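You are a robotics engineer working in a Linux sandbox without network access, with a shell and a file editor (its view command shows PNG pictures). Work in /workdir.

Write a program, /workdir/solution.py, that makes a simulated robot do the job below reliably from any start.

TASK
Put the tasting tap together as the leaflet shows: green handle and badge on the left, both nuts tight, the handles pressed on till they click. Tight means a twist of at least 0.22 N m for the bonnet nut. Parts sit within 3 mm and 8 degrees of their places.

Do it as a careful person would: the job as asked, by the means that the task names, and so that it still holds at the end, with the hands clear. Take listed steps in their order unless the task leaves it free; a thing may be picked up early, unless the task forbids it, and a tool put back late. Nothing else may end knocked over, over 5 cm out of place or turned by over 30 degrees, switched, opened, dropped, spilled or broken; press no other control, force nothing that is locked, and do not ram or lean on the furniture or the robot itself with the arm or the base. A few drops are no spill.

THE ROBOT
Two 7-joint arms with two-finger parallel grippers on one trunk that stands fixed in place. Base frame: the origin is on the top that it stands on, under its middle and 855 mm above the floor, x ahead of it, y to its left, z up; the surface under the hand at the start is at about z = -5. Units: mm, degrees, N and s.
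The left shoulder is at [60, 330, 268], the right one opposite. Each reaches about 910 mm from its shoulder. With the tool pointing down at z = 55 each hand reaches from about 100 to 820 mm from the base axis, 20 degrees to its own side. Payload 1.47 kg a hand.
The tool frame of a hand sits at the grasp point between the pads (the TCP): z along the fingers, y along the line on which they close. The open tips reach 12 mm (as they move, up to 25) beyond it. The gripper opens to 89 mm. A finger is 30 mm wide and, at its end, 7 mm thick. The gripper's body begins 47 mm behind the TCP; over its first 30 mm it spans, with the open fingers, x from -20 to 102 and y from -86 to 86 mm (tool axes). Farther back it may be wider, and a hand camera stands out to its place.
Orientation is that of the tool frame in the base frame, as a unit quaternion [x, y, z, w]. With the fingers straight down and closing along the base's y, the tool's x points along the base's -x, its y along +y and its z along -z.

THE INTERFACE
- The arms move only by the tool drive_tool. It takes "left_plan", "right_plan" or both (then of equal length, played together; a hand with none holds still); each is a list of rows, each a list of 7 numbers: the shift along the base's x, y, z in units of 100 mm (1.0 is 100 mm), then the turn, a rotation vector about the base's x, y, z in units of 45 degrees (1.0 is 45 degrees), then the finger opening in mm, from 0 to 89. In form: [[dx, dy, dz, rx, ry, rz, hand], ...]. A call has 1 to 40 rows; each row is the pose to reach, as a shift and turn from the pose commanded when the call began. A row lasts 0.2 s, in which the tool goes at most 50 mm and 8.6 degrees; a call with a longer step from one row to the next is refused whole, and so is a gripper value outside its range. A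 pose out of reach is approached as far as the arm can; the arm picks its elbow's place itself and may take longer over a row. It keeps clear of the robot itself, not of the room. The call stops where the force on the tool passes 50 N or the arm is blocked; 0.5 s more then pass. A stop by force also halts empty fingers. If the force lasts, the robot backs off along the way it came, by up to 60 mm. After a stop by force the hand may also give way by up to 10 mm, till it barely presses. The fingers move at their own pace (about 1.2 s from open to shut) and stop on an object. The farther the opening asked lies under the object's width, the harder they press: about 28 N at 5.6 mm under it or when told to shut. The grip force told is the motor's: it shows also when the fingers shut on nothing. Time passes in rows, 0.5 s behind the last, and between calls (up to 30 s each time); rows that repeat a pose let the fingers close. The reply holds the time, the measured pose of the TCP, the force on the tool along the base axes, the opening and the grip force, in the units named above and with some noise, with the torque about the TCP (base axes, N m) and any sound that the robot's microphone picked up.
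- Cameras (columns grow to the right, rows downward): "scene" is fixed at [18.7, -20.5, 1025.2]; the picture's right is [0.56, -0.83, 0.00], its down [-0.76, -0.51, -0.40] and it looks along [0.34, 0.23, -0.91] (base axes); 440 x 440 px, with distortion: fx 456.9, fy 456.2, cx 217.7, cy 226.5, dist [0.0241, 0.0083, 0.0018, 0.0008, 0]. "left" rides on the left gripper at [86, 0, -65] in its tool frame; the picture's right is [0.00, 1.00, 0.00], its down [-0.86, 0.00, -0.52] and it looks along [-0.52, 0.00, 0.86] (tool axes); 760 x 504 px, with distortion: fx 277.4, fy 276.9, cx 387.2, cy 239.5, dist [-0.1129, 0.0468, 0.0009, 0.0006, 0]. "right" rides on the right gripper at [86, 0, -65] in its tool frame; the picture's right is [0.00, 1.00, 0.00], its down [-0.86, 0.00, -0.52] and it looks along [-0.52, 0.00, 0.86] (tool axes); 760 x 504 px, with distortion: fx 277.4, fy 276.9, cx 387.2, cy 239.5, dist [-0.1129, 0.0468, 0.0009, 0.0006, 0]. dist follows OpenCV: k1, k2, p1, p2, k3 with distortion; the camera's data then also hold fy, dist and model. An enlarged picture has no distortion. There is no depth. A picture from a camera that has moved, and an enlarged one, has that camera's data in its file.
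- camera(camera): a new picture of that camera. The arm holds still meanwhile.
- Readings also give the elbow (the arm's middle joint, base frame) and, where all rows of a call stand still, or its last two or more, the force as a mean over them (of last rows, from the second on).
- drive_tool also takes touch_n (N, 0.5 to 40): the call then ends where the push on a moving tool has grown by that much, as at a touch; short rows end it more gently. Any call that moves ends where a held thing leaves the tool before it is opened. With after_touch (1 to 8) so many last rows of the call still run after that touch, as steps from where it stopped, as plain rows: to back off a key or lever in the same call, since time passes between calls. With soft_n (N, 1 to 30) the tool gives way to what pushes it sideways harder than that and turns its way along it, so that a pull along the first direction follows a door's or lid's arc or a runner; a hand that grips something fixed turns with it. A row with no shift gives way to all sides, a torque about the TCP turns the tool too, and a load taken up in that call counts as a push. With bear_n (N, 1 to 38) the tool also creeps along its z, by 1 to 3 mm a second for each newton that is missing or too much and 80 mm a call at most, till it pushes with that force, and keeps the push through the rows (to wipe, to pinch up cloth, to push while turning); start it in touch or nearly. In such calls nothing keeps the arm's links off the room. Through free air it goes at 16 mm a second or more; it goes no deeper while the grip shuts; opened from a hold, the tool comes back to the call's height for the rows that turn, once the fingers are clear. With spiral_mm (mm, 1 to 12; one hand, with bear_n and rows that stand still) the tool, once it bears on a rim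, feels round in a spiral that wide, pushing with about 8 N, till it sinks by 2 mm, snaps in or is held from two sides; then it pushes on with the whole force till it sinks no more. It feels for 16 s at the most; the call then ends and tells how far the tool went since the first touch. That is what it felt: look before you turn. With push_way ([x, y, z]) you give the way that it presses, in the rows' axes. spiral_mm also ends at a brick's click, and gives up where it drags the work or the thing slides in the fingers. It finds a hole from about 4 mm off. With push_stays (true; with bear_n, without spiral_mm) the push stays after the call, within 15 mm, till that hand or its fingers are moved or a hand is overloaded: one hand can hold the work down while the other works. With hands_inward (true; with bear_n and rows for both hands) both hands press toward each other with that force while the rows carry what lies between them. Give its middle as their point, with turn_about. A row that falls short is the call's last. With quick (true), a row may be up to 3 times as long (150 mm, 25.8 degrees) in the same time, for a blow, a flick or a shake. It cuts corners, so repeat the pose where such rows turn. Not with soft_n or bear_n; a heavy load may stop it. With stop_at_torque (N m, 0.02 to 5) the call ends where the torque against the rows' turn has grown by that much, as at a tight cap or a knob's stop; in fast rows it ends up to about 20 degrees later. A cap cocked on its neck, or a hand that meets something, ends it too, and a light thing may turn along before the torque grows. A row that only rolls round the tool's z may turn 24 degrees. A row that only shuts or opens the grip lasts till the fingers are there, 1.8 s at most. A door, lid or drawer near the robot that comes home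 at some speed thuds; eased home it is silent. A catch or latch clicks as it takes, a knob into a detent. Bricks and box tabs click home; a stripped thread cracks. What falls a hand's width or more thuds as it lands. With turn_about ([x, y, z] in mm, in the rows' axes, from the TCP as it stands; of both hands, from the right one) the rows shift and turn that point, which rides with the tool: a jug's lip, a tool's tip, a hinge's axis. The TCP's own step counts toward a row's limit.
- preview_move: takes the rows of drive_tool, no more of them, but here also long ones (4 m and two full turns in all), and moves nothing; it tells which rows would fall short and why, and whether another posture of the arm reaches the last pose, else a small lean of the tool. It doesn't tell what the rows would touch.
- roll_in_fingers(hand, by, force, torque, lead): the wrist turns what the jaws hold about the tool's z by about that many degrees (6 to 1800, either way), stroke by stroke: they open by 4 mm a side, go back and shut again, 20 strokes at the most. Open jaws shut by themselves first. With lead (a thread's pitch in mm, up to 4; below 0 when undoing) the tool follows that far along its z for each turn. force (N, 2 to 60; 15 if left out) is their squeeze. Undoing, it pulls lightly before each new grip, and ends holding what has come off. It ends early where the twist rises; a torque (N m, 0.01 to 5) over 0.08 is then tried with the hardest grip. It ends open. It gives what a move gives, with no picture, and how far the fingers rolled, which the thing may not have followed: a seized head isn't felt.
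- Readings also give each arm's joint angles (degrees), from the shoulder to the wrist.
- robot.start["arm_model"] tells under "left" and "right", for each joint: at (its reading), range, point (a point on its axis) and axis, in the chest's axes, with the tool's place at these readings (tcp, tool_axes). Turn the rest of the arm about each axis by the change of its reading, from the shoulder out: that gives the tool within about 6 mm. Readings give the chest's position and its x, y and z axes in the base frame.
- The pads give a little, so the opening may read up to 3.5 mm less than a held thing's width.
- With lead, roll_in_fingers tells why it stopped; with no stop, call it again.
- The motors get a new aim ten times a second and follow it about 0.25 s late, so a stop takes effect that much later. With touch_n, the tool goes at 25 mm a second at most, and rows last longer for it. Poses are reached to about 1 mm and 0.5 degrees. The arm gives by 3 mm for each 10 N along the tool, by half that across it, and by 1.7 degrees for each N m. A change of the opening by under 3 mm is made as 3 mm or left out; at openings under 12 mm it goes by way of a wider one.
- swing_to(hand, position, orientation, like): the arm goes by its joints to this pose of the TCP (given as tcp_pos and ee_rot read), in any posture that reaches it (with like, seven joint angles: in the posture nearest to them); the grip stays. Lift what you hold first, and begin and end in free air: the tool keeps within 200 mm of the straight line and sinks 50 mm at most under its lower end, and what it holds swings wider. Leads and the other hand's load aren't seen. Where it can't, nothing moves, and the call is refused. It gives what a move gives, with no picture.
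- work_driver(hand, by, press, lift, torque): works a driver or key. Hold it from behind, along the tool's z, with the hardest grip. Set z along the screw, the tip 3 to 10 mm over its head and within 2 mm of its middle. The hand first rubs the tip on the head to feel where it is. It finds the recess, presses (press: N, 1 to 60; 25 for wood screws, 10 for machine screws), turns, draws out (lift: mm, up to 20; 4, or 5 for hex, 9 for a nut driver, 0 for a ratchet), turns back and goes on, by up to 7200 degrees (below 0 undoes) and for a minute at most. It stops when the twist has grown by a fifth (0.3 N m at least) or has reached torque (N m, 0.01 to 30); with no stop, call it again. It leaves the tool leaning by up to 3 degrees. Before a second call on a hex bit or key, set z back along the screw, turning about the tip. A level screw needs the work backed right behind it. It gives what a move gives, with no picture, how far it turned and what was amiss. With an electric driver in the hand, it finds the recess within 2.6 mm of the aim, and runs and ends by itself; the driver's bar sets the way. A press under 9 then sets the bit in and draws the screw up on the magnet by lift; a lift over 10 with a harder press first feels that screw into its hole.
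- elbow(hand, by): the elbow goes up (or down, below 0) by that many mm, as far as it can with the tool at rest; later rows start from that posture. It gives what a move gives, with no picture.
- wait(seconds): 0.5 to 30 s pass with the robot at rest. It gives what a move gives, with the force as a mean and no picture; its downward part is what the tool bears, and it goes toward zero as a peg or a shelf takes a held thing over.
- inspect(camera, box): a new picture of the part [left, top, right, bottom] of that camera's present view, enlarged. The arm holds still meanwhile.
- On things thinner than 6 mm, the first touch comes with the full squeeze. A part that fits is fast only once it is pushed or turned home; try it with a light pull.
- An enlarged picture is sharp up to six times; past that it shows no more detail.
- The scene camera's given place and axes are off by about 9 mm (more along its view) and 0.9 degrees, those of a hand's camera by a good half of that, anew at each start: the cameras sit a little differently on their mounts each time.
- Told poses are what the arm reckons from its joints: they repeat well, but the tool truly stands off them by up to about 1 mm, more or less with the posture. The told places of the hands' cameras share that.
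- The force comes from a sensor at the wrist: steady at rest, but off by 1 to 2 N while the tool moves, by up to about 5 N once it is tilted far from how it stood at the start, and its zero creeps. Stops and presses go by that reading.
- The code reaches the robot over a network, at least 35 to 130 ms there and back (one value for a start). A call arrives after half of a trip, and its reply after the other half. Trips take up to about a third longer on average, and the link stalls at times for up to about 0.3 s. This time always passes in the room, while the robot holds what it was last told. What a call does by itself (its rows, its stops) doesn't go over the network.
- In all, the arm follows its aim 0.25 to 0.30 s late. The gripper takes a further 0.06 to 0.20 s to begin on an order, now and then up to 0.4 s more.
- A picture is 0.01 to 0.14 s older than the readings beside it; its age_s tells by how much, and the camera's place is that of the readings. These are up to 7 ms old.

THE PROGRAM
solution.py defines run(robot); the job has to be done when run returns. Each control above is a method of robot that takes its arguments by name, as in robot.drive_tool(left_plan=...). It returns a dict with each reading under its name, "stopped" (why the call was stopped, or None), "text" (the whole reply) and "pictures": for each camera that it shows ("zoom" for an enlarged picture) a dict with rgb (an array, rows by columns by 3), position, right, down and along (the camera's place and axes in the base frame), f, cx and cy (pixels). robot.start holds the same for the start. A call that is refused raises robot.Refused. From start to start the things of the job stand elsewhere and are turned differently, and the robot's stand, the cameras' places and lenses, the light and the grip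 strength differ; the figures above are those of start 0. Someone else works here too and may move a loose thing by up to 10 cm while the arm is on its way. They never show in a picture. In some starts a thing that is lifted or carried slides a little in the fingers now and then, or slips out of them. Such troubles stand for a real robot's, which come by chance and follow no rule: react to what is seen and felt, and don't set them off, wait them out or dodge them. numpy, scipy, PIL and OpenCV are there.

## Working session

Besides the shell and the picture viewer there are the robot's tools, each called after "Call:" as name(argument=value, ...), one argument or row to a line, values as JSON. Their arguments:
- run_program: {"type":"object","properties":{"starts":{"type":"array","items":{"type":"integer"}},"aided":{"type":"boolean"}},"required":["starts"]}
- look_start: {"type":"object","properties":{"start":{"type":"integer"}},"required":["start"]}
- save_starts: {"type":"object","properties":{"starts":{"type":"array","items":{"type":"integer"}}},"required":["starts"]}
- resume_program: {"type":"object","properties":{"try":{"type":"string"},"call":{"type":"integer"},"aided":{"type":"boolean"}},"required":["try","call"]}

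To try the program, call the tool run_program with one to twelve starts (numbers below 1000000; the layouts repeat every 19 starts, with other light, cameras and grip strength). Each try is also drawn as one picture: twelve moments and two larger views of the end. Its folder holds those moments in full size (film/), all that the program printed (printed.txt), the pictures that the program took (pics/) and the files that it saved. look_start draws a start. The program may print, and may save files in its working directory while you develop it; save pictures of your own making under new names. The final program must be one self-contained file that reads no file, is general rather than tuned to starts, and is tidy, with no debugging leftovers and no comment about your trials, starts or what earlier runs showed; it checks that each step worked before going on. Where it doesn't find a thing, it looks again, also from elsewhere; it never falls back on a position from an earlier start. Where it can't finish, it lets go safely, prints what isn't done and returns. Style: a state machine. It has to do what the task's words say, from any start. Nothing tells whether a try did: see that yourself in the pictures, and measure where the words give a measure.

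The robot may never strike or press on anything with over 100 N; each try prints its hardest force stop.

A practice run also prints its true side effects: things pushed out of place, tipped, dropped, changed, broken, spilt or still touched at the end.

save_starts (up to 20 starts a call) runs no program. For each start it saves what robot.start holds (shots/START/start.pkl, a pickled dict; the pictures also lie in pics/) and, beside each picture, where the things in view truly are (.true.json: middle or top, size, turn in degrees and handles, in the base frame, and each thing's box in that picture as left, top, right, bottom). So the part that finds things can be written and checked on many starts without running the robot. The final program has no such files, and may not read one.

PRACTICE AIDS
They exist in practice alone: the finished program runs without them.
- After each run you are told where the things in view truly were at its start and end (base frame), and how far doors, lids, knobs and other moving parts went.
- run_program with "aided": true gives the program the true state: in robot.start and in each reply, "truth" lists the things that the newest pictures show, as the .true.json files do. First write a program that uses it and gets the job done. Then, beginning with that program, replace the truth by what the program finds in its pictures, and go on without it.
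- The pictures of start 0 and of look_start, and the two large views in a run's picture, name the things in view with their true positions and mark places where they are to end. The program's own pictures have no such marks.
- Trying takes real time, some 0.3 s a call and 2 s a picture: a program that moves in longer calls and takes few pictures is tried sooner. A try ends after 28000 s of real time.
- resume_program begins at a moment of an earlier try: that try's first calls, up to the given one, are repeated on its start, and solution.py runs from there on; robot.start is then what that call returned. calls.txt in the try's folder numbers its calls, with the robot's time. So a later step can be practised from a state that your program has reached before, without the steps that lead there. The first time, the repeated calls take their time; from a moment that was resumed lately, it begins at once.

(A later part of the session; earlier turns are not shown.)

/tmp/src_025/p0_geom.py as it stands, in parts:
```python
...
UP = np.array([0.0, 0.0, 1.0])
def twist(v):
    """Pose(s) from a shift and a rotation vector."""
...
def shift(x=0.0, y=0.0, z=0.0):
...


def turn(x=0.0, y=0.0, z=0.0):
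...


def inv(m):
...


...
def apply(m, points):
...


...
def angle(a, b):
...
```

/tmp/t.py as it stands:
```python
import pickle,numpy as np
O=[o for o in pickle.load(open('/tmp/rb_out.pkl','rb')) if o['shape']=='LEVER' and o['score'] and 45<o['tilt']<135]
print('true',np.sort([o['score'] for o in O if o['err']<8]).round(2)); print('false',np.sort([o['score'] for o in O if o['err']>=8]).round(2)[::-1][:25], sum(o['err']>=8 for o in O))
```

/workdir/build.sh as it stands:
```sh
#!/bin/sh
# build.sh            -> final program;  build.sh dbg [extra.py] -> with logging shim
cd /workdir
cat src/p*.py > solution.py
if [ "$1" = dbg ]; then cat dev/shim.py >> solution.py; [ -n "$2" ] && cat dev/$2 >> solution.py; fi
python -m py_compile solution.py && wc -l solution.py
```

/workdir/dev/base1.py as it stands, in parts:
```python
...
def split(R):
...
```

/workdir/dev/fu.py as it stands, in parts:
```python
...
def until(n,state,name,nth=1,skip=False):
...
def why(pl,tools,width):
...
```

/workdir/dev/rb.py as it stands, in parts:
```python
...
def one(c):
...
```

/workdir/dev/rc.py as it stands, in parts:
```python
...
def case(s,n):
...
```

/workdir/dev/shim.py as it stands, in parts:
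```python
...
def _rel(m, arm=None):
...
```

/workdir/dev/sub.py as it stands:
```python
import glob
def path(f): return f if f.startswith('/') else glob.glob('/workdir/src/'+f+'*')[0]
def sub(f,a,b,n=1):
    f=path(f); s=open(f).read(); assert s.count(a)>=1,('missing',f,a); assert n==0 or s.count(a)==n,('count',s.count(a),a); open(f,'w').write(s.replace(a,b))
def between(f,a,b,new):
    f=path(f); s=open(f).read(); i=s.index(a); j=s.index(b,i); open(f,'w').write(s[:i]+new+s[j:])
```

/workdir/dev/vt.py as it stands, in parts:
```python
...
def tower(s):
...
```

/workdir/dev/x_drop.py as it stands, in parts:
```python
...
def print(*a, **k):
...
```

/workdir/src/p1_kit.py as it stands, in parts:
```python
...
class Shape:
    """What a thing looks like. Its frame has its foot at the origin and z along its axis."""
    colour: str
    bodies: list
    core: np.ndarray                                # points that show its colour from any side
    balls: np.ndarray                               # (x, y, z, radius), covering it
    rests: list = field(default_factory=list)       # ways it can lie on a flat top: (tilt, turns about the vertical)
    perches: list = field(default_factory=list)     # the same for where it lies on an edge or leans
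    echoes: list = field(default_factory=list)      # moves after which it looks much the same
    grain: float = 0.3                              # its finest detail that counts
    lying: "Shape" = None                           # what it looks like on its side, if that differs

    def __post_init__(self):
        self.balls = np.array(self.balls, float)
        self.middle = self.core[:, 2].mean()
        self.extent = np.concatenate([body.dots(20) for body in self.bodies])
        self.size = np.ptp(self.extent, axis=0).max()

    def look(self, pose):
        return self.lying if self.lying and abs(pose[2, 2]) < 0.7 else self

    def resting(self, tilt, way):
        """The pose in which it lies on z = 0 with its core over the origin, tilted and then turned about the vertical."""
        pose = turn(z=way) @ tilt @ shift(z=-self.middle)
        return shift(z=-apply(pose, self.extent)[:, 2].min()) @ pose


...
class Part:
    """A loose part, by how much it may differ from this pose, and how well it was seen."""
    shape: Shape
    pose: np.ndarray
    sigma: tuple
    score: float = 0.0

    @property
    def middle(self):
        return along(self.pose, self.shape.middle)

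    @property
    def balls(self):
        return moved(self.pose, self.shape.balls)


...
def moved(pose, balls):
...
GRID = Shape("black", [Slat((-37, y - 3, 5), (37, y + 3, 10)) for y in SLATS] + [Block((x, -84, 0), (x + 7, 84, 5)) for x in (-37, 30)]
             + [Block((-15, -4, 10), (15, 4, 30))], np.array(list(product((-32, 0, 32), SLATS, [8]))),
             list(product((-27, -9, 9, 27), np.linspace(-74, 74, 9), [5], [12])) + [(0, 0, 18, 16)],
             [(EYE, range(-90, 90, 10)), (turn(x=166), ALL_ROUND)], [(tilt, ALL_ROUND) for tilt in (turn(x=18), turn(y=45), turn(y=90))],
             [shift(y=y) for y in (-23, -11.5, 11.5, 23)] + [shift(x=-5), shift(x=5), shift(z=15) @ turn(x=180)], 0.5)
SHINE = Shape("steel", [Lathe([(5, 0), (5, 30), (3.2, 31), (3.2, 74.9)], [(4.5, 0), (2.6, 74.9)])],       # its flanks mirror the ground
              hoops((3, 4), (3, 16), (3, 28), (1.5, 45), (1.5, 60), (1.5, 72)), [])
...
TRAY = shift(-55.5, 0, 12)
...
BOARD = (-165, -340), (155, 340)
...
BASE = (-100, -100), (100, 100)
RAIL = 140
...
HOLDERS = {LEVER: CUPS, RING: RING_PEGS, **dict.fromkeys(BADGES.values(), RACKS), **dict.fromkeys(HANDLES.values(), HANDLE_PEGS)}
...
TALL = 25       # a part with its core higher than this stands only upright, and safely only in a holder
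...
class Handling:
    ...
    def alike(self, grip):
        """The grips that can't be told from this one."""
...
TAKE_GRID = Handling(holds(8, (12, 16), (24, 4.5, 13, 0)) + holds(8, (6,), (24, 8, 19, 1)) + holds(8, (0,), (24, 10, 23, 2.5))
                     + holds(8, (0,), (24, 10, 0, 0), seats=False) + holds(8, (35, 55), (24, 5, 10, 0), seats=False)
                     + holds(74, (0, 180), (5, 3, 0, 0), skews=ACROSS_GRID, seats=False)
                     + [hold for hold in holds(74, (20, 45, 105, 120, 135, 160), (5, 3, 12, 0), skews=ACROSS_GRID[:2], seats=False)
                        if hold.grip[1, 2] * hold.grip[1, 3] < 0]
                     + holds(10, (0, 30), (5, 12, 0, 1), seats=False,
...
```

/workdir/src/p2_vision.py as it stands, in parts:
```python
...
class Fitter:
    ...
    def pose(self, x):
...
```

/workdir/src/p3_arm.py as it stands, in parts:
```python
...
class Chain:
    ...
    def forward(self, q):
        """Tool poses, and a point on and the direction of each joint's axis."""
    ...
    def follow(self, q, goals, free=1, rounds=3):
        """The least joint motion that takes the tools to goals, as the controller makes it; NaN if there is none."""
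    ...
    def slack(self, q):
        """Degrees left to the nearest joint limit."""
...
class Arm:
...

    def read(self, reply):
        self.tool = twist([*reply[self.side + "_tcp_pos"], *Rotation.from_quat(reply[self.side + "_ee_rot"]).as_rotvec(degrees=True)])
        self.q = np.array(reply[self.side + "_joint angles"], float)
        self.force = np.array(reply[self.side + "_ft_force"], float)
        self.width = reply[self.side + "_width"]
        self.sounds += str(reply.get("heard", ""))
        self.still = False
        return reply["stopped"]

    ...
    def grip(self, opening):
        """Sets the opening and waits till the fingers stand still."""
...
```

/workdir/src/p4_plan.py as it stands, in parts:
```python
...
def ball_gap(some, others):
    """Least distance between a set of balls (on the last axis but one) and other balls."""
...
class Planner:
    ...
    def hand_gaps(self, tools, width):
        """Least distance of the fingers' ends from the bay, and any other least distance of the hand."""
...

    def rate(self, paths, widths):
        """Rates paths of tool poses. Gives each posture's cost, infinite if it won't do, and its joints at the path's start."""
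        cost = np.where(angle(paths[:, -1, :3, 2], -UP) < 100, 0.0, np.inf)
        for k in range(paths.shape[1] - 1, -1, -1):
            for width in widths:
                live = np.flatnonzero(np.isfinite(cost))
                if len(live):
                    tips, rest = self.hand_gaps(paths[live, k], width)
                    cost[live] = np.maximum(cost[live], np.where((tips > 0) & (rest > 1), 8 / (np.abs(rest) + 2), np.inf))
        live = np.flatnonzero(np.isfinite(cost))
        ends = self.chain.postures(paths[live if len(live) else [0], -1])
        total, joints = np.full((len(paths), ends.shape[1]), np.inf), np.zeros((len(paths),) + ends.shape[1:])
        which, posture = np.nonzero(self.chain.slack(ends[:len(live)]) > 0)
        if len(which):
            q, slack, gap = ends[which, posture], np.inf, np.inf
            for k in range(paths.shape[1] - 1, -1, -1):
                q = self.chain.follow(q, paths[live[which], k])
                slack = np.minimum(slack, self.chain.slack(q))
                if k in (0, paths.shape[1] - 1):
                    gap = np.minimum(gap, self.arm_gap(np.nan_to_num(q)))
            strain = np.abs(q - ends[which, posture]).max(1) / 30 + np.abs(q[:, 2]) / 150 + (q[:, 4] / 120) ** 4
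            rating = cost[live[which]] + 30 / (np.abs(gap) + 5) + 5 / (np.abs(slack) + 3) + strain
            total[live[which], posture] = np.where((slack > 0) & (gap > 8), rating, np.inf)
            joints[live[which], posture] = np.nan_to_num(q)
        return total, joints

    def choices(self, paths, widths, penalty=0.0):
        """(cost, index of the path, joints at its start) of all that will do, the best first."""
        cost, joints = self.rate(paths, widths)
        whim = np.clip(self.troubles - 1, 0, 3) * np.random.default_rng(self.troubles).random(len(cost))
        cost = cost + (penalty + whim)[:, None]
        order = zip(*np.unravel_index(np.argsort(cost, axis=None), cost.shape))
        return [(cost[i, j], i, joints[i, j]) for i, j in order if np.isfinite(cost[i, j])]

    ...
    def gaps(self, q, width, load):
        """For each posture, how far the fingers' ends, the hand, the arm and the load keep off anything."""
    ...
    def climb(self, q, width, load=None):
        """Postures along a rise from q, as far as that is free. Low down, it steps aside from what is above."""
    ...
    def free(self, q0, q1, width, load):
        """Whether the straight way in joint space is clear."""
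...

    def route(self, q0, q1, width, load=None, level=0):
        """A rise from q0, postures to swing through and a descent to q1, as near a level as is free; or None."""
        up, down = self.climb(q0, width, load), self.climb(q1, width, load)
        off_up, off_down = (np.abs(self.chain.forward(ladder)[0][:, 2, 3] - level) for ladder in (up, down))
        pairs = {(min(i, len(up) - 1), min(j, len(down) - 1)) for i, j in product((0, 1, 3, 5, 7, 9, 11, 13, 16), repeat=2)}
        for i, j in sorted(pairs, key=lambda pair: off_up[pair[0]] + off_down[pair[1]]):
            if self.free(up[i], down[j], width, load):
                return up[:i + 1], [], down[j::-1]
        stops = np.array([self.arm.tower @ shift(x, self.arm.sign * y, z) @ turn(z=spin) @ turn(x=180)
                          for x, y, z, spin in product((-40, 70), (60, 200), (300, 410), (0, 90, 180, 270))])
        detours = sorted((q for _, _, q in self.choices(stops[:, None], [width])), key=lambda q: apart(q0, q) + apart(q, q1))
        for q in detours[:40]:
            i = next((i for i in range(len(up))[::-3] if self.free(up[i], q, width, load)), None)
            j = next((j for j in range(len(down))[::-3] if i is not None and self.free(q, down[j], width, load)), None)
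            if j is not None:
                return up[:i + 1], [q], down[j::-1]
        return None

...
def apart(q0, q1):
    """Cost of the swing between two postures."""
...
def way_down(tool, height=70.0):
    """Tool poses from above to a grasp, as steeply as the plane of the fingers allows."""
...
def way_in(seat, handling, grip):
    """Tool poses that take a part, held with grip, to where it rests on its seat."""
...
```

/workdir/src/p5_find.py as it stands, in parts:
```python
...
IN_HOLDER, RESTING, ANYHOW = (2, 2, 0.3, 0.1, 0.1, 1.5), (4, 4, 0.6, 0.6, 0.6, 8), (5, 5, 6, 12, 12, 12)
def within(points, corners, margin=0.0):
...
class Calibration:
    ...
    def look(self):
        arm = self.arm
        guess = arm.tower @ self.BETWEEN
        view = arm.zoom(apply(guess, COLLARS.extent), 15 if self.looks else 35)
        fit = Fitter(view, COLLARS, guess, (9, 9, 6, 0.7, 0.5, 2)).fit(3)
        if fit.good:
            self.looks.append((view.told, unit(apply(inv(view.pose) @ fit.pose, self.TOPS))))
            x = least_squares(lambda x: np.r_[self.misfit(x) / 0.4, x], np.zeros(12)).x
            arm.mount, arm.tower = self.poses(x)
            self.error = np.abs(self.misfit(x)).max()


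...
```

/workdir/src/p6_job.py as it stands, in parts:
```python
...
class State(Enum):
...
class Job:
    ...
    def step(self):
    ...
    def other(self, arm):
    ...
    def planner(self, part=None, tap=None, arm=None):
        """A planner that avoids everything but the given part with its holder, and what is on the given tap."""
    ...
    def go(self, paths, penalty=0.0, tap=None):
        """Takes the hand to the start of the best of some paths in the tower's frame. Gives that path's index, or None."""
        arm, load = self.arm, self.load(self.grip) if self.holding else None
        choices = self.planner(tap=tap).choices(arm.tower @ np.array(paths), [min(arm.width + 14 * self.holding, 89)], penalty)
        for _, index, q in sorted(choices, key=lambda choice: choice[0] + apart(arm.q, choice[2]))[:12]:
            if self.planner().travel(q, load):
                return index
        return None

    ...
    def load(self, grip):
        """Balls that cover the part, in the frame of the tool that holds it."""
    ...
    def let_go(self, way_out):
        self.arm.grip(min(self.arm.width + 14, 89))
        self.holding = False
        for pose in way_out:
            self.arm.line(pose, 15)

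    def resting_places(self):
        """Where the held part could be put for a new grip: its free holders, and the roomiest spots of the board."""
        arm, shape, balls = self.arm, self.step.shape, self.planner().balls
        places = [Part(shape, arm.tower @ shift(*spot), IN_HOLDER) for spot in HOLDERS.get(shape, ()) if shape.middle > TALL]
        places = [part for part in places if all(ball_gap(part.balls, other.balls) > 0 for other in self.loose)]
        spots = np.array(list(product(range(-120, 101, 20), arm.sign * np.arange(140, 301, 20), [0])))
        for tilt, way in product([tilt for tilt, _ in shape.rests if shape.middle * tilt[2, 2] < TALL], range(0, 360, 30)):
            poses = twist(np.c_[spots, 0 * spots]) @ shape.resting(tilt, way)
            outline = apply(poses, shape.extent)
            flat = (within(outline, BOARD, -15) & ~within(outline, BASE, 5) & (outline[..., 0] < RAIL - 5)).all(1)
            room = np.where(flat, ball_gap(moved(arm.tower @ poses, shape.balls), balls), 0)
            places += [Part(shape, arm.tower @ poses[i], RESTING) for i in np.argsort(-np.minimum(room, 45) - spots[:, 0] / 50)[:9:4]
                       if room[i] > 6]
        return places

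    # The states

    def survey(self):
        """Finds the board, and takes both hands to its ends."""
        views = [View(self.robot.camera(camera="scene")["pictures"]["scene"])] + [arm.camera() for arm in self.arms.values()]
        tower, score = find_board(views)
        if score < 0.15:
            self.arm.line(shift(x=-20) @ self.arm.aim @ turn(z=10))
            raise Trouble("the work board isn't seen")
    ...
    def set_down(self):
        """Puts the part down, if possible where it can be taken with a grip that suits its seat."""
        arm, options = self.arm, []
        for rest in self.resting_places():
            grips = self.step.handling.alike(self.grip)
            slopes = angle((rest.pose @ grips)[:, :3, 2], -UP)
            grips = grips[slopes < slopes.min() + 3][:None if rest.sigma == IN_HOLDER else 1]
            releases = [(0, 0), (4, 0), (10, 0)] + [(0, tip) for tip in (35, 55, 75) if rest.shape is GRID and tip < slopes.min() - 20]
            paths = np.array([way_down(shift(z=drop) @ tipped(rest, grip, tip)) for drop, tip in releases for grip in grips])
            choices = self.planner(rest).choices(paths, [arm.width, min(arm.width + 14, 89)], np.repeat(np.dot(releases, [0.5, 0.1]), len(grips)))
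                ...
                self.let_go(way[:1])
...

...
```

View /tmp/a.png

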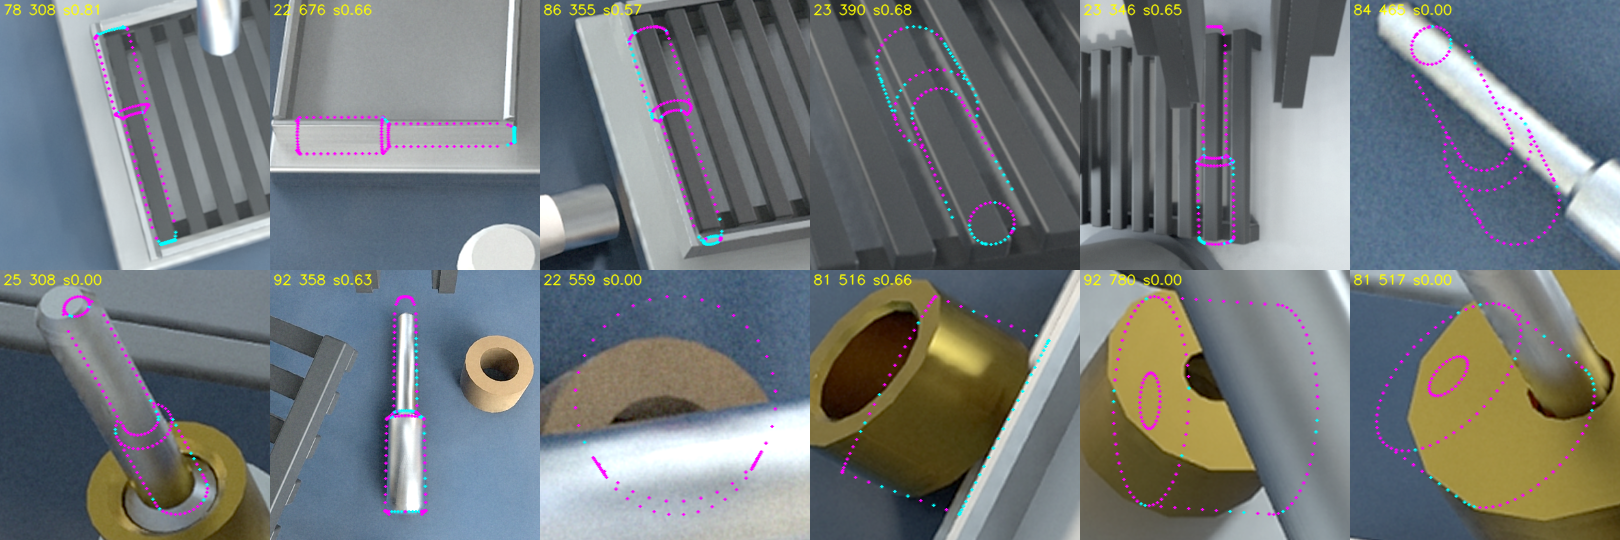

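```bash
cd /workdir && sed -i 's/SHINE = Shape("steel"/SHINE = Shape("white"/' src/p1_kit.py && python dev/rb.py run LEVER;  python dev/rb.py rep | grep "^LEVER"; python /tmp/t.py; python dev/sb.py LEVER; cat > /tmp/t4.py <<'E'
import sys; sys.argv=sys.argv[:1]
exec(open('/workdir/dev/rb.py').read())
for c in pickle.load(open('/tmp/rb_all.pkl','rb')):
    if (c['run'][-2:],c['n']) in [('81',564),('81',579),('89',879),('89',884),('89',890),('89',931),('89',938)]:
        o=one(c); print(o['n'],round(o['score'],2),round(o['tilt']))
E
python /tmp/t4.py
```

```text
LEVER find n 81 cpu 1.4 ok 41 [0.46 0.54 0.68] off 4 ['23:31:364 R0.56 8', '23:22:650 R0.56 14', '23:22:549 A0.56 9'] false 4 ['23:22:676 R0.72', '25:78:308 R0.58', '25:89:231 A0.53'] miss 12 ['23:25:308', '25:84:465', '25:86:366']
LEVER grasp n 52 cpu 0.8 ok 34 [0.62 0.7  0.76] off 2 ['23:22:738 A0.63 13', '23:22:587 A0.47 4'] false 1 ['23:23:396 A0.53'] miss 4 ['23:22:559', '23:22:735', '23:22:565']
true [0.51 0.51 0.52 0.54 0.56 0.62 0.63 0.65 0.67 0.68 0.69 0.69 0.73 0.73
 0.73 0.76 0.8  0.83]
false [0.72 0.58 0.56 0.56 0.56 0.53 0.48 0.45] 8
LEVER 43 of 50
564 0.7 7
579 0.64 179
879 0.77 180
884 0.81 180
890 0.73 180
931 0.8 180
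938 0.64 180
```

```bash
cd /workdir && ./build.sh >/dev/null; cat dev/fake.py | cut -c1-220 | sed -n 1,200p | grep -n "def \|class \|Fitter\|Search\|Closeup\|colour_cast" | head -40
```

```text
3:exec(open('/workdir/dev/pt.py').read().split("def park(a)")[0])
5:class Fake:
6:    class Refused(Exception): pass
7:    def __init__(s,n,P=None,T=None):
11:    def reply(s,**k):
17:    def drive_tool(s,left_plan=None,right_plan=None,touch_n=None,bear_n=None,**k):
34:    def swing_to(s,hand,position,orientation,like):
36:    def roll_in_fingers(s,hand,**k):
39:    def wait(s,seconds): s.t+=seconds; return s.reply()
40:    def camera(s,camera):
44:    def inspect(s,camera,box): return s.camera(camera)
45:def truth_parts(n):
51:def _fit(self,*a):
58:def _init(self,view,shape,guess,sigma,pivot=None): self.view,self.shape,self.sigma,self.pivot,self.rest=view,shape,np.array(sigma,float),EYE,guess
59:Fitter.__init__=_init
61:Search.__init__=lambda s,arm,view,before,known:setattr(s,'arm',arm)
62:Search.parts=lambda s,shape,count:[Part(shape,p[1],RESTING,1.) for p in R.P if p[0] is shape and (inv(R.T)@p[1])[1,3]*s.arm.sign>80 and p[1][2,3]<100]
64:def one(n,**k):
```

```bash
cd /workdir && sed -i '59a colour_cast=lambda v,t:1.0' dev/fake.py && cat > /tmp/t.py <<'E'
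import sys; A=sys.argv[1:]; sys.argv=sys.argv[:1]
exec(open('/workdir/dev/rc.py').read())
for a in A:
    job,part=case(*map(int,a.split(':'))); print(a,_rel(part.pose))
    st=State.APPROACH
    while st is not State.SET_DOWN and st is not State.INSERT: st=getattr(job,st.name.lower())()
    print(' grip',_rel(job.arm.tower@job.grip),job.take.hold.width)
    arm=job.arm
    for rest in job.resting_places():
        grips = job.step.handling.alike(job.grip); slopes = angle((rest.pose @ grips)[:, :3, 2], -UP)
        if slopes.min()<100:
            print('  ',_rel(rest.pose),slopes,len(job.planner(rest).choices(np.array([way_down(rest.pose@grips[0])]),[74,88]))); why(job.planner(rest),[rest.pose@grips[0]],88)
E
python /tmp/t.py 92:108 2>&1 | tail -30
```

```text
Traceback (most recent call last):
  File "/tmp/t.py", line 2, in <module>
    exec(open('/workdir/dev/rc.py').read())
    ~~~~^^^^^^^^^^^^^^^^^^^^^^^^^^^^^^^^^^^
  File "<string>", line 3, in <module>
  File "<string>", line 3, in <module>
  File "<string>", line 3, in <module>
  File "<string>", line 1, in <module>
  File "<string>", line 4, in <module>
  File "/workdir/src/p1_kit.py", line 7, in <module>
    @dataclass(eq=False)
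     ~~~~~~~~~^^^^^^^^^^
AttributeError: 'NoneType' object has no attribute '__dict__'. Did you mean: '__dir__'?
```

```bash
cd /workdir && sed -i 's/lying: "Shape" = None /lying: object = None  /' src/p1_kit.py && python /tmp/t.py 92:108 2>&1 | tail -30
```

```text
92:108 (32.1,253.4,28.2 tilt 168.6@136 x@6)
 grip (-0.0,-69.7,-13.2 tilt 0.0@31 x@90) 74
   (80.0,241.9,30.1 tilt 166.0@-90 x@0) [14. 14.] 0
    (80.0,312.7,26.0 tilt 14.0@90 x@-90) knuckle 20.9 [-10. 280.  71.   5.] bay [  2.  -11.4]
   (60.0,201.9,30.1 tilt 166.0@-90 x@0) [14. 14.] 0
    (60.0,272.7,26.0 tilt 14.0@90 x@-90) link -9.0 [-10. 280.  66.   5.] bay [10.3 -9. ]
   (80.0,198.1,30.1 tilt 166.0@90 x@180) [14. 14.] 0
    (80.0,127.3,26.0 tilt 14.0@-90 x@90) palm -28.5 [ 58.  72. 163.  29.] bay [  2.  -28.5]
   (60.0,218.1,30.1 tilt 166.0@90 x@180) [14. 14.] 0
    (60.0,147.3,26.0 tilt 14.0@-90 x@90) palm -9.1 [ 58.  72. 163.  29.] bay [10.3 -9.1]
   (61.0,198.3,30.1 tilt 166.0@120 x@-150) [14. 14.] 0
    (96.4,137.0,26.0 tilt 14.0@-60 x@120) palm -16.3 [ 58.  72. 163.  29.] bay [ -6.3 -19.5]
   (61.0,201.7,30.1 tilt 166.0@-120 x@-30) [14. 14.] 0
    (96.4,263.0,26.0 tilt 14.0@60 x@-120) knuckle 29.6 [-10. 280.  71.   5.] bay [ -6.3 -19.5]
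```

```bash
cd /workdir && sed -n '/def follow/,/^class Arm/p' src/p3_arm.py; cat dev/fakeall.sh dev/fl.sh; for s in 58 60 61 66 69 72 75; do grep -A12 "STATE carry drip" runs/024_start$s/log.txt | grep swing | cut -c1-110; done
```

```text
    def follow(self, q, goals, free=1, rounds=3):
        """The least joint motion that takes the tools to goals, as the controller makes it; NaN if there is none."""
        lost = np.isnan(q).any(1)
        q = np.where(lost[:, None], self.zero, q)
        for _ in range(rounds + 1):
            tool, points, axes = self.forward(q)
            turned = Rotation.from_matrix(goals[..., :3, :3] @ np.swapaxes(tool[:, :3, :3], 1, 2)).as_rotvec()
            error = np.c_[place(goals) - place(tool), 200 * turned]
            slopes = np.concatenate([np.cross(axes, place(tool)[:, None] - points), 200 * axes], 2).swapaxes(1, 2) * free
            pull = np.linalg.solve(slopes @ slopes.swapaxes(1, 2) + 25 * np.eye(6), error[..., None])
            step = np.degrees(slopes.swapaxes(1, 2) @ pull)[..., 0]
            q = q + step / np.maximum(1, np.abs(step[:, :6]).max(1, keepdims=True) / 25)
        return np.where((lost | (np.linalg.norm(error, axis=1) > 1))[:, None], np.nan, q)

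    def postures(self, goals):
        """For each goal, postures with the elbow at several places."""
        seeds = np.array([[0, -20, elbow, 120, 0, 60, 0] for elbow in (0, -20, 20, -42, 42, -65, 65)], float)
        q = np.tile(seeds, (len(goals), 1))
        goals = np.repeat(goals, len(seeds), 0)
        q[:, 0] = self.axes[0, 2] * heading(along(goals, -250) - self.points[0]) - q[:, 2]
        tool, _, axes = self.forward(q)
        have, want = tool[:, :3, 0], goals[:, :3, 0]
        q[:, 6] = np.degrees(np.arctan2((np.cross(have, want) * axes[:, 6]).sum(1), (have * want).sum(1)))
        return wrap(self.follow(q, goals, [1, 1, 0, 1, 1, 1, 1], 10)).reshape(-1, len(seeds), 7)

    def slack(self, q):
        """Degrees left to the nearest joint limit."""
        return np.nan_to_num(np.minimum(q - self.limits[:, 0], self.limits[:, 1] - q).min(-1), nan=-90.0)

    def links(self, q):
        """Balls (x, y, z, radius) that cover the arm, from the shoulder to the flange."""
        tool, points, axes = self.forward(q)
        shoulder, elbow, wrist = points[:, 1], points[:, 3], points[:, 5]
        upper = unit(points[:, 2] - shoulder)
        fore = axes[:, 4] * np.sign((axes[:, 4] * (wrist - elbow)).sum(1, keepdims=True))
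        cover = [(shoulder + 95 * axes[:, 1], 52), (shoulder + 95 * axes[:, 1] + 100 * upper, 50), (shoulder, 58),
                 (shoulder + 130 * upper, 55), (shoulder + 220 * upper, 52), (elbow, 58), (elbow + 95 * axes[:, 3], 54),
                 ((elbow + wrist) / 2 - 85 * fore + 65 * axes[:, 3], 54), (wrist - 170 * fore, 58),
                 (wrist - 110 * fore, 52), (wrist - 55 * fore, 52), (wrist, 56), (wrist - 55 * axes[:, 5], 50),
                 (along(tool, -250) - 50 * axes[:, 5], 54), (along(tool, -250), 58), (along(tool, -185), 50)]
        return np.stack([np.c_[centre, np.full(len(q), r)] for centre, r in cover], 1)


class Arm:
cd /workdir/dev; echo "$@" | tr ' ' '\n' | xargs -P2 -I{} sh -c 'python fake.py {} > /tmp/fake_{}.txt 2>&1'; for s in "$@"; do uniq /tmp/fake_$s.txt | tail -12 | cut -c1-200 | tr '\n' '|' | sed 's/   */ /g;s/The tap is assembled./OK/'; echo; done
# fl.sh START 'sed range': compact fake log
sed -n "${2:-1,\$}p" /tmp/fake/$1/log.txt | sed -E 's/ +/ /g; s/ F \[0 0 0\]//; s/tilt /t/; s/ [0-9]+s\]/]/; s/dq 0//; s/\{.touch_n.: 5\}//' | grep -v ' fit ' | cut -c1-130
[89 152s]     swing l (-116.9,0.3,283.0 tilt 15.1@180 x@-0) q [  7 -69  32 150  22  82  32] F [-0.2  0.5 -0.8]
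[85 146s]     swing l (64.9,199.2,112.9 tilt 10.9@-178 x@0) q [-24 -28  32 164  21  31   3] F [ 0.   0.8 -0.3]
[90 162s]     swing l (20.0,250.0,400.7 tilt 0.0@-86 x@90) q [-40 -42  20 121  13  99  80] F [-0.2  0.1  0. ] 
[114 204s]     swing l (-117.7,-0.3,285.1 tilt 17.3@-180 x@0) q [ 44 -39  16 143  -7  69  72] F [0.1 0.9 0.1] 
[84 144s]     swing l (-117.2,0.2,282.6 tilt 15.8@-179 x@-0) q [ 54 -34   4 142 -12  65  65] F [ 0.   0.2 -0.9
[88 143s]     swing l (65.2,200.1,111.9 tilt 11.2@-180 x@-0) q [ 18 -13   0 154  -4  28  14] F [-0.4 -0.2 -0.9
[93 157s]     swing l (20.1,249.7,400.5 tilt 0.1@-131 x@90) q [ 10 -26   0 112   0  94  93] F [-0.2 -0.1 -0.2]
[116 198s]     swing l (65.0,199.3,112.7 tilt 11.2@-180 x@-0) q [ 17 -13   2 154  -4  28  14] F [ 0.  -0.2 -0.
[121 212s]     swing l (19.9,250.3,400.2 tilt 0.2@-131 x@90) q [ 10 -26   0 112   0  94  93] F [-0.1 -0.2  0.1
[145 253s]     swing l (-115.7,-0.5,284.1 tilt 10.9@-179 x@-0) q [ 62 -34   5 139  -7  70  60] F [ 0.  -0.2 -0
[86 144s]     swing l (-116.2,-0.5,284.4 tilt 11.3@180 x@-0) q [ 60 -37   4 142  -7  69  59] F [ 0.8 -0.1 -1.1
[86 147s]     swing l (-115.5,-0.2,284.0 tilt 11.4@179 x@-0) q [ 46 -43  15 144   0  73  63] F [0.4 0.5 0. ] w
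[89 143s]     swing l (-116.7,-0.2,283.0 tilt 15.3@179 x@-0) q [ 42 -55  13 150  -3  76  61] F [ 0.2 -0.2 -0.8
```

```bash
cd /workdir && sh dev/lc.sh 66 62 146 130 | grep -v "cpu\|RING\|LEVER" | head -64
```

```text
[64] swing l (20.1,249.9,400.0 t0.2@-41 x@90) w 40.0 dq 0 
[66] find drip grid
[70] seen GRID (89.0,224.7,1.8 t1.1@124 x@0) R s0.82
[72] approach drip grid
[73] drive l (20.0,249.8,400.0 t0.2@-41 x@90) w 28.0 
[74] swing l (72.0,226.9,202.7 t12.6@175 x@0) w 28.0 dq 3 
[75] drive l (71.7,227.0,112.2 t12.5@175 x@0) w 28.0 
[75] grasp drip grid
[77] seen GRID (89.7,224.9,0.6 t0.8@5 x@0) R s0.75
[78] drive l (73.5,225.1,76.8 t11.5@180 x@-0) w 28.0 T 
[80] seen GRID (90.2,225.1,0.7 t0.8@-7 x@-0) R s0.74
[81] drive l (73.4,225.1,41.6 t11.4@180 x@-0) w 28.0 T 
[82] drive l (73.3,225.2,41.7 t11.2@-180 x@-0) w 8.0 
[83] drive l (73.4,225.2,41.7 t11.2@-180 x@-0) w 8.0 
[84] drive l (73.1,225.7,77.3 t11.2@-180 x@-0) w 8.0 
[85] drive l (73.2,225.3,112.3 t11.2@-180 x@-0) w 8.0 
[85] carry drip grid
[87] fit GRID (88.0,225.3,69.7 t0.1@46 x@-0) [-2.1 0. -1.3] e0.78 c1.00 s0.76
[87] fit GRID (87.9,225.3,69.7 t0.1@62 x@-0) [-2.1 0. -1.3] e0.78 c1.00 s0.77
[87] set_down drip grid
[88] swing l (65.2,200.1,111.9 t11.2@-180 x@-0) w 8.0 dq 0 
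[89] drive l (65.4,200.0,41.9 t11.2@-180 x@-0) F [-0.4 -0.5 2.5] w 8.0 T 
[90] drive l (65.6,200.0,40.9 t11.2@-180 x@-0) w 22.0 
[91] drive l (65.0,200.0,112.4 t11.2@-180 x@-0) w 22.0 
[91] find drip grid
[92] drive l (65.1,200.3,202.1 t11.3@179 x@-0) w 22.0 
[93] swing l (20.1,249.7,400.5 t0.1@-131 x@90) w 22.0 dq 0 
[98] seen GRID (80.1,199.7,2.0 t1.3@129 x@-0) R s0.79
[100] approach drip grid
[101] drive l (20.3,249.6,400.0 t0.2@-86 x@90) w 28.0 
[102] swing l (62.3,201.7,202.9 t12.7@176 x@-0) w 28.0 dq 0 
[103] drive l (62.8,201.9,112.5 t12.6@176 x@0) w 28.0 
[103] grasp drip grid
[105] seen GRID (80.9,199.9,0.6 t0.8@4 x@-0) R s0.78
[106] drive l (64.3,200.4,77.1 t11.0@-180 x@-0) w 28.0 T 
[108] seen GRID (81.1,199.7,0.8 t1.0@-4 x@-0) R s0.74
[109] drive l (64.9,200.1,42.0 t11.2@-180 x@-0) w 28.0 T 
[110] drive l (64.8,200.1,42.0 t11.2@-180 x@-0) w 8.0 
[111] drive l (64.8,200.1,42.0 t11.2@-180 x@-0) w 8.0 
[112] drive l (65.2,199.5,77.5 t11.2@-180 x@-0) w 8.0 
[113] drive l (64.9,199.3,112.1 t11.0@180 x@-0) w 8.0 
[113] carry drip grid
[115] fit GRID (80.2,199.5,69.2 t0.0@-48 x@-0) [-1.1 0.5 -1.3] e0.75 c1.00 s0.72
[115] fit GRID (80.2,199.5,69.2 t0.1@179 x@-0) [-1. 0.5 -1.3] e0.75 c1.00 s0.75
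[115] set_down drip grid
[116] swing l (65.0,199.3,112.7 t11.2@-180 x@-0) w 8.0 dq 2 
[117] drive l (65.2,199.7,42.1 t11.2@-180 x@-0) F [-1. -0.2 2.7] w 8.0 T 
[118] drive l (65.1,199.7,41.1 t11.2@-179 x@0) w 22.0 
[119] drive l (63.9,199.9,112.6 t11.2@-179 x@0) w 22.0 
[119] find drip grid
[120] drive l (64.5,199.8,202.2 t11.2@-179 x@0) w 22.0 
[121] swing l (19.9,250.3,400.2 t0.2@-131 x@90) w 22.0 dq 0 
[126] seen GRID (80.5,199.4,1.4 t0.9@130 x@-0) R s0.82
[128] approach drip grid
[129] drive l (20.0,250.2,399.8 t0.2@-86 x@90) w 28.0 
[130] swing l (63.6,200.7,202.2 t12.5@178 x@-0) w 28.0 dq 1 
[131] drive l (62.9,200.3,111.7 t12.4@178 x@0) w 28.0 
[131] grasp drip grid
[133] seen GRID (81.1,199.5,0.6 t0.9@2 x@-0) R s0.76
[134] drive l (64.5,199.0,76.7 t11.1@180 x@-0) w 28.0 T 
[136] seen GRID (81.4,199.8,0.7 t1.0@-3 x@-0) R s0.75
[137] drive l (64.9,199.8,41.6 t11.1@180 x@-0) w 28.0 T 
[138] drive l (64.8,199.8,41.5 t11.1@180 x@-0) w 8.0 
[139] drive l (64.8,199.8,41.5 t11.1@180 x@-0) w 8.0 
```

```bash
cd /workdir && cat > /tmp/t.py <<'E'
import sys; sys.argv=sys.argv[:1]
exec(open('/workdir/dev/fu.py').read())
job=until(9,'carry','drip grid'); arm=job.arm; pl=job.planner()
for h in TAKE_GRID.holds:
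    if h.seats:
        way=arm.tower@way_in(TRAY,TAKE_GRID,h.grip); t,r=pl.hand_gaps(way,22)
        if r.min()>-3:
            print(_rel(arm.tower@h.grip@turn(x=180)),round(h.cost,2),r,h is job.take.hold); why(pl,way[r.argmin()][None],22)
E
python /tmp/t.py 2>&1 | tail -30; for n in 0 1 2 3 4 5 6 7 8 9 10 11 12 13 14 15 16 17 18; do grep -B1 -m1 "STATE carry drip" /tmp/fake/$n/log.txt | head -1 | cut -c18-70; done
```

```text
(-18.1,-0.0,39.9 tilt 16.0@180 x@0) 0.8 [46.1 32.  12.   8.4  8. ] False
    (-73.6,-0.0,51.9 tilt 16.0@180 x@0) palm 8.0 [-50.  58. 116.   7.] bay [2.8 8. ]
(-16.9,-0.0,41.1 tilt 12.0@180 x@0) 0.64 [42.2 30.4 11.   3.8  3.1] True
    (-72.4,-0.0,53.1 tilt 12.0@180 x@0) palm 3.1 [-50.  58. 116.   7.] bay [4.6 3.1]
(-20.6,-0.0,38.7 tilt 6.0@180 x@-0) 1.4 [35.5 29.2  2.6 -0.5  1. ] False
    (-76.1,0.0,75.7 tilt 6.0@180 x@-0) camera -0.5 [ 58. -14. 163.  29.] bay [28.3 -0.5]
e l (71.9,225.0,109.9 tilt 16.0@-180 x@0) q [-13 -19 
e l (71.9,225.0,109.9 tilt 16.0@-180 x@0) q [-17 -28 
ve l (69.4,225.0,108.7 tilt 6.0@180 x@180) q [-43 -40
e l (73.4,225.0,109.7 tilt 12.0@180 x@-0) q [-46 -36 
e l (73.4,225.0,109.7 tilt 12.0@-180 x@0) q [ 27 -10 
ve l (72.3,225.0,108.5 tilt 16.0@180 x@-0) q [-29 -25
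e l (73.4,225.0,109.7 tilt 12.0@180 x@-0) q [-40 -27 
e l (67.0,225.0,108.8 tilt 0.0@133 x@180) q [-40 -19 
e l (67.0,225.0,108.8 tilt 0.0@-167 x@-180) q [ 90  2
e l (73.1,225.0,111.1 tilt 12.0@-180 x@0) q [ 33 -14 
e l (67.0,225.0,108.8 tilt 0.0@174 x@180) q [ 97  10 
ve l (73.1,225.0,111.1 tilt 12.0@180 x@-0) q [  2 -15
e l (73.1,225.0,111.1 tilt 12.0@-180 x@0) q [ 32 -13 
e l (72.3,225.0,108.5 tilt 16.0@-180 x@0) q [ 59   5 
e l (73.4,225.0,109.7 tilt 12.0@-180 x@0) q [ 46  -3 
ve l (73.1,225.0,111.1 tilt 12.0@180 x@-0) q [-12 -28
e l (73.4,225.0,109.7 tilt 12.0@180 x@-0) q [  7 -17 
e l (71.9,225.0,109.9 tilt 16.0@180 x@-0) q [  5 -18 
ve l (71.9,225.0,109.9 tilt 16.0@-180 x@0) q [-16 -29
```

```bash
cd /workdir && cat > /tmp/e.py <<'E'
exec(open('/workdir/dev/sub.py').read())
sub('p4','def rate(self, paths, widths):','def rate(self, paths, widths, margin):')
sub('p4','(rest > 1), 8 / (np.abs(rest) + 2)','(rest > margin), 8 / (np.maximum(rest, 0) + 2)')
sub('p4','def choices(self, paths, widths, penalty=0.0):','def choices(self, paths, widths, penalty=0.0, margin=1.0):')
sub('p4','self.rate(paths, widths)','self.rate(paths, widths, margin)')
between('p6','        arm, load = self.arm, self.load(self.grip) if','        for _, index, q in','''        arm = self.arm
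        load, opening, margin = (self.load(self.grip), min(arm.width + 14, 89), -1) if self.holding else (None, arm.width, 1)
        choices = self.planner(tap=tap).choices(arm.tower @ np.array(paths), [opening], penalty, margin)
''')
between('p4','        for i, j in sorted(pairs, key','        stops = np.array','''        bends = [0] if load is None else [0, 70, 110]
        for (i, j), bend in sorted(product(pairs, bends), key=lambda way: off_up[way[0][0]] + off_down[way[0][1]] + 1.5 * way[1]):
            via = [self.bent((up[i] + down[j]) / 2, bend)] if bend else []
            if all(self.free(a, b, width, load) for a, b in pairwise([up[i], *via, down[j]])):
                return up[:i + 1], via, down[j::-1]
''')
sub('p4','''    def route(self''','''    def bent(self, q, by):
        """The posture with the hand moved that far out round the front of the tower, if the arm can follow."""
        out = shift(*self.arm.tower[:3, :3] @ [-0.85 * by, 0.5 * by * self.arm.sign, 0])
        moved_out = self.chain.follow(q[None], out @ self.chain.forward(q[None])[0], rounds=6)[0]
        return moved_out if self.chain.slack(moved_out) > 0 else q

    def route(self''')
E
python /tmp/e.py; ./build.sh; time sh dev/fakeall.sh 0 1 2 3 4 5 6 7 8 9;  for n in 0 1 2 3 4 5 6 7 8 9; do echo $n $(sed -n '/STATE carry drip/,/STATE insert drip/p' /tmp/fake/$n/log.txt | grep swing | sed -E 's/.*swing . \(([^ ]*) .*/\1/' ); done
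```

```text
1680 solution.py
0: OK| robot 653 s, cpu 36 s, calls 429|
1: HIDDEN insert green handle NUT 0.0|OK| robot 662 s, cpu 39 s, calls 432|
2: HIDDEN insert green handle NUT 0.23|OK| robot 690 s, cpu 38 s, calls 433|
3: OK| robot 664 s, cpu 39 s, calls 429|
4: OK| robot 652 s, cpu 42 s, calls 421|
5: HIDDEN insert green handle NUT 0.0|OK| robot 669 s, cpu 45 s, calls 431|
6: OK| robot 660 s, cpu 46 s, calls 428|
7: LIMIT carry green handle [-44.6 4.6 120.2 125.6 25.4 -17.2 153.8]|CARRY: the right arm stopped on its way (None)| HIDDEN insert green handle NUT 0.0|OK| robot 685 s, cpu 44 s, calls 441|
8: OK| robot 675 s, cpu 49 s, calls 431|
9: OK| robot 713 s, cpu 86 s, calls 457|
0 -117.6,-0.0,281.9
1 -117.6,0.0,281.9
2 -120.1,0.0,280.7
3 -117.6,0.0,281.9
4 -117.6,-0.0,281.9
5 -117.6,0.0,281.9
6 -117.6,0.0,281.9
7 -122.5,0.0,280.8
8 -117.6,0.0,281.9
9 -116.4,0.0,283.1
real	4m16.066s
user	7m28.839s
sys	0m15.983s
```

```bash
cd /workdir && cat > /tmp/t.py <<'E'
import sys; sys.argv=sys.argv[:1]
exec(open('/workdir/dev/fu.py').read())
for n in (3,):
    job=until(n,'carry','drip grid'); arm=job.arm; pl=job.planner(); load=job.load(job.grip)
    c=pl.choices(arm.tower@np.array([way_in(TRAY,TAKE_GRID,job.grip)]),[22])[0]
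    up,down=pl.climb(arm.q,8,load),pl.climb(c[2],8,load)
    for i,j,b in((1,0,70),(1,0,110),(1,1,110)):
        v=pl.bent((up[i]+down[j])/2,b); Q=np.r_[np.linspace(up[i],v,5),np.linspace(v,down[j],7)[1:]]
        print(i,j,b,_rel(arm.chain.forward(v[None])[0][0])); print(pl.gaps(Q,8,load).T.round())
E
python /tmp/t.py 2>&1 | tail -30
```

```text
1 0 70 (-62.4,119.2,134.8 tilt 167.8@-2 x@-0)
[[ 78. 107. 107.  95.  89.  88.  89.  89.  88.  87.  87.]
 [ 60.  28.  19.   3.   7.  10.   6.   6.  15.  32.  46.]
 [ 98.  87.  77.  66.  55.  67.  78.  89.  73.  53.  33.]
 [ 57.  30.  17.  -2.  -1.  -0.  -3.  -7.  -4.  -0.  11.]
 [ 38.  68.  73.  69.  64.  66.  67.  67.  67.  66.  64.]]
1 0 110 (-2.9,84.2,134.8 tilt 167.8@-2 x@-0)
[[ 78.  90. 104.  92.  86.  86.  85.  84.  84.  84.  87.]
 [ 60.  26.  -9. -12. -20. -16. -18.  -3.  13.  34.  46.]
 [ 98. 101. 101.  81.  71.  70.  75.  77.  63.  49.  33.]
 [ 57.  29.  20.   1. -18.  -2.  -1.  -0.   0.   2.  11.]
 [ 38.  50.  68.  72.  68.  66.  64.  62.  62.  63.  64.]]
1 1 110 (-98.3,135.7,148.6 tilt 168.0@-4 x@-1)
[[ 78. 118. 116. 110. 107. 109. 113. 117. 119. 118. 116.]
 [ 60.  30.  27.  18.  48.  46.  41.  35.  38.  45.  60.]
 [ 98.  83.  69.  54.  40.  56.  72.  81.  65.  48.  33.]
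 [ 57.  24.  15.  -9. -10. -10.  -8.  -6.  -2.   3.   6.]
 [ 38.  79.  82.  81.  78.  85.  90.  94.  97.  97.  94.]]
```

```bash
cd /workdir && cat > /tmp/t.py <<'E'
import sys; sys.argv=sys.argv[:1]
exec(open('/workdir/dev/fu.py').read())
for n in range(19):
    job=until(n,'carry','drip grid'); arm=job.arm; pl=job.planner(); load=job.load(job.grip)
    C=pl.choices(arm.tower@np.array([way_in(TRAY,TAKE_GRID,g) for g in TAKE_GRID.alike(job.grip)]),[22]); c=min(C,key=lambda c:c[0]+apart(arm.q,c[2]))
    up,down=pl.climb(arm.q,8,load),pl.climb(c[2],8,load); out=[]
    for i,j,bx,by in product((1,2),(0,1),(20,35),(180,220)):
        o=shift(*arm.tower[:3,:3]@[-bx,by,0]); v=arm.chain.follow((up[i]+down[j])[None]/2,o@arm.chain.forward(down[j][None])[0],rounds=12)[0]
        if arm.chain.slack(v)>0 and pl.free(up[i],v,8,load) and pl.free(v,down[j],8,load): out.append((i,j,bx,by))
    print(n,_rel(arm.tool),len(out),out[:5])
E
python /tmp/t.py 2>&1 | tail -30
```

```text
0 (71.9,225.0,109.9 tilt 164.0@0 x@0) 0 []
1 (71.9,225.0,109.9 tilt 164.0@0 x@0) 0 []
2 (69.4,225.0,108.7 tilt 174.0@-0 x@180) 0 []
3 (71.9,225.0,109.9 tilt 164.0@-0 x@-0) 0 []
4 (71.9,225.0,109.9 tilt 164.0@0 x@0) 0 []
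5 (71.9,225.0,109.9 tilt 164.0@-0 x@-0) 0 []
6 (71.9,225.0,109.9 tilt 164.0@-0 x@-0) 0 []
7 (67.0,225.0,108.8 tilt 180.0@-48 x@180) 0 []
8 (71.9,225.0,109.9 tilt 164.0@-0 x@-0) 0 []
9 (73.1,225.0,111.1 tilt 168.0@0 x@0) 0 []
10 (71.9,225.0,109.9 tilt 164.0@-0 x@-0) 0 []
11 (73.1,225.0,111.1 tilt 168.0@-0 x@-0) 0 []
12 (73.1,225.0,111.1 tilt 168.0@0 x@0) 0 []
13 (71.9,225.0,109.9 tilt 164.0@0 x@0) 0 []
14 (73.1,225.0,111.1 tilt 168.0@0 x@0) 0 []
15 (73.1,225.0,111.1 tilt 168.0@-0 x@-0) 0 []
16 (73.1,225.0,111.1 tilt 168.0@-0 x@-0) 0 []
17 (71.9,225.0,109.9 tilt 164.0@-0 x@-0) 0 []
18 (71.9,225.0,109.9 tilt 164.0@0 x@0) 0 []
```

```bash
cd /workdir && cat > /tmp/e.py <<'E'
exec(open('/workdir/dev/sub.py').read())
between('p4','        bends = [0]','        stops = np.array','''        for i, j in sorted(pairs, key=lambda pair: off_up[pair[0]] + off_down[pair[1]]):
            if self.free(up[i], down[j], width, load):
                return up[:i + 1], [], down[j::-1]
''')
between('p4','    def bent(','    def route(self','')
between('p6','    def resting_places(self):','    # The states','''    def upright_grips(self, pose):
        """Of the grips that can't be told from the present one, those in which the tool is steepest with the part at pose."""
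        grips = self.step.handling.alike(self.grip)
        slopes = angle((pose @ grips)[:, :3, 2], -UP)
        return grips[slopes < slopes.min() + 3], slopes.min()

    def resting_places(self):
        """Where the held part could be put for a new grip: its free holders, and the spots with most room for it and the hand."""
        arm, shape, planner = self.arm, self.step.shape, self.planner()
        places = [Part(shape, arm.tower @ shift(*spot), IN_HOLDER) for spot in HOLDERS.get(shape, ()) if shape.middle > TALL]
        places = [part for part in places if all(ball_gap(part.balls, other.balls) > 0 for other in self.loose)]
        spots = np.array(list(product(range(-120, 101, 20), arm.sign * np.arange(140, 301, 20), [0])))
        for tilt, way in product([tilt for tilt, _ in shape.rests if shape.middle * tilt[2, 2] < TALL], range(0, 360, 30)):
            poses = twist(np.c_[spots, 0 * spots]) @ shape.resting(tilt, way)
            outline, poses = apply(poses, shape.extent), arm.tower @ poses
            flat = (within(outline, BOARD, -15) & ~within(outline, BASE, 5) & (outline[..., 0] < RAIL - 5)).all(1)
            room = np.where(flat, ball_gap(moved(poses, shape.balls), planner.balls), 0)
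            hand_room = planner.hand_gaps(poses @ self.upright_grips(poses[0])[0][0], arm.release)[1]
            merit = np.minimum(room, 45) + 3 * np.minimum(hand_room, 15) + spots[:, 0] / 50
            places += [Part(shape, poses[i], RESTING) for i in np.argsort(-merit) if room[i] > 6][:9:4]
        return places

''')
between('p6','            grips = self.step.handling.alike(self.grip)\n            slopes = angle((rest','            paths = np.array([way_down(shift(z=drop)','''            grips, slope = self.upright_grips(rest.pose)
            grips = grips[:None if rest.sigma == IN_HOLDER else 1]
            releases = [(0, 0), (4, 0), (10, 0)] + [(0, tip) for tip in (35, 55, 75) if rest.shape is GRID and tip < slope - 20]
''')
sub('p6','min(arm.width + 14, 89)','arm.release',2)
sub('p6','min(self.arm.width + 14, 89)','self.arm.release')
sub('p3','''    def read(self, reply):''','''    @property
    def release(self):
        """The opening at which the fingers are clear of what they hold."""
        return min(self.width + 14, 89.0)

    def read(self, reply):''')
E
python /tmp/e.py; ./build.sh; cat > dev/rr.py <<'E'
# replay a fitted pose in the fake till it is seated: python dev/rr.py START:CALL ...
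import sys; A=sys.argv[1:]; sys.argv=sys.argv[:1]
exec(open('/workdir/dev/rc.py').read())
for a in A:
    job,part=case(*map(int,a.split(':'))); print(a,_rel(part.pose)); st=State.APPROACH; t=time.process_time()
    try:
        while st is not State.INSERT and job.troubles<6:
            was=st; st=getattr(job,st.name.lower())()
            if was is State.GRASP: print('   grip',job.arm.side,_rel(job.arm.tower@job.grip),job.take.hold.width,job.take.hold.seats)
            if was is State.SET_DOWN: print('   put',_rel(shift(z=-70)@job.arm.tool@inv(job.grip)))
        print('  ',st,'cpu %.0f'%(time.process_time()-t))
    except Trouble as e: print('  ',st,e)
E
python dev/rr.py 92:108 84:108 84:1416 89:879 89:1137 2>&1 | tail -30
```

```text
1683 solution.py
92:108 (32.1,253.4,28.2 tilt 168.6@136 x@6)
   grip left (-0.0,-70.0,-9.3 tilt 0.0@31 x@90) 74 False
   State.SET_DOWN there is no place to put the drip grid down
84:108 (-195.0,95.3,15.6 tilt 177.8@-28 x@-2)
   grip left (0.0,76.4,-12.6 tilt 60.0@-90 x@-90) 74 False
   State.SET_DOWN there is no place to put the drip grid down
84:1416 (98.4,-207.9,9.3 tilt 86.2@-62 x@-62)
   State.APPROACH the green handle is out of reach
89:879 (-28.2,306.3,22.5 tilt 179.7@168 x@178)
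   grip left (-6.8,-3.9,32.7 tilt 156.0@30 x@30) 34.5 True
   State.INSERT cpu 11
89:1137 (76.6,-156.7,7.6 tilt 89.0@131 x@70)
   State.APPROACH the white badge is out of reach
```

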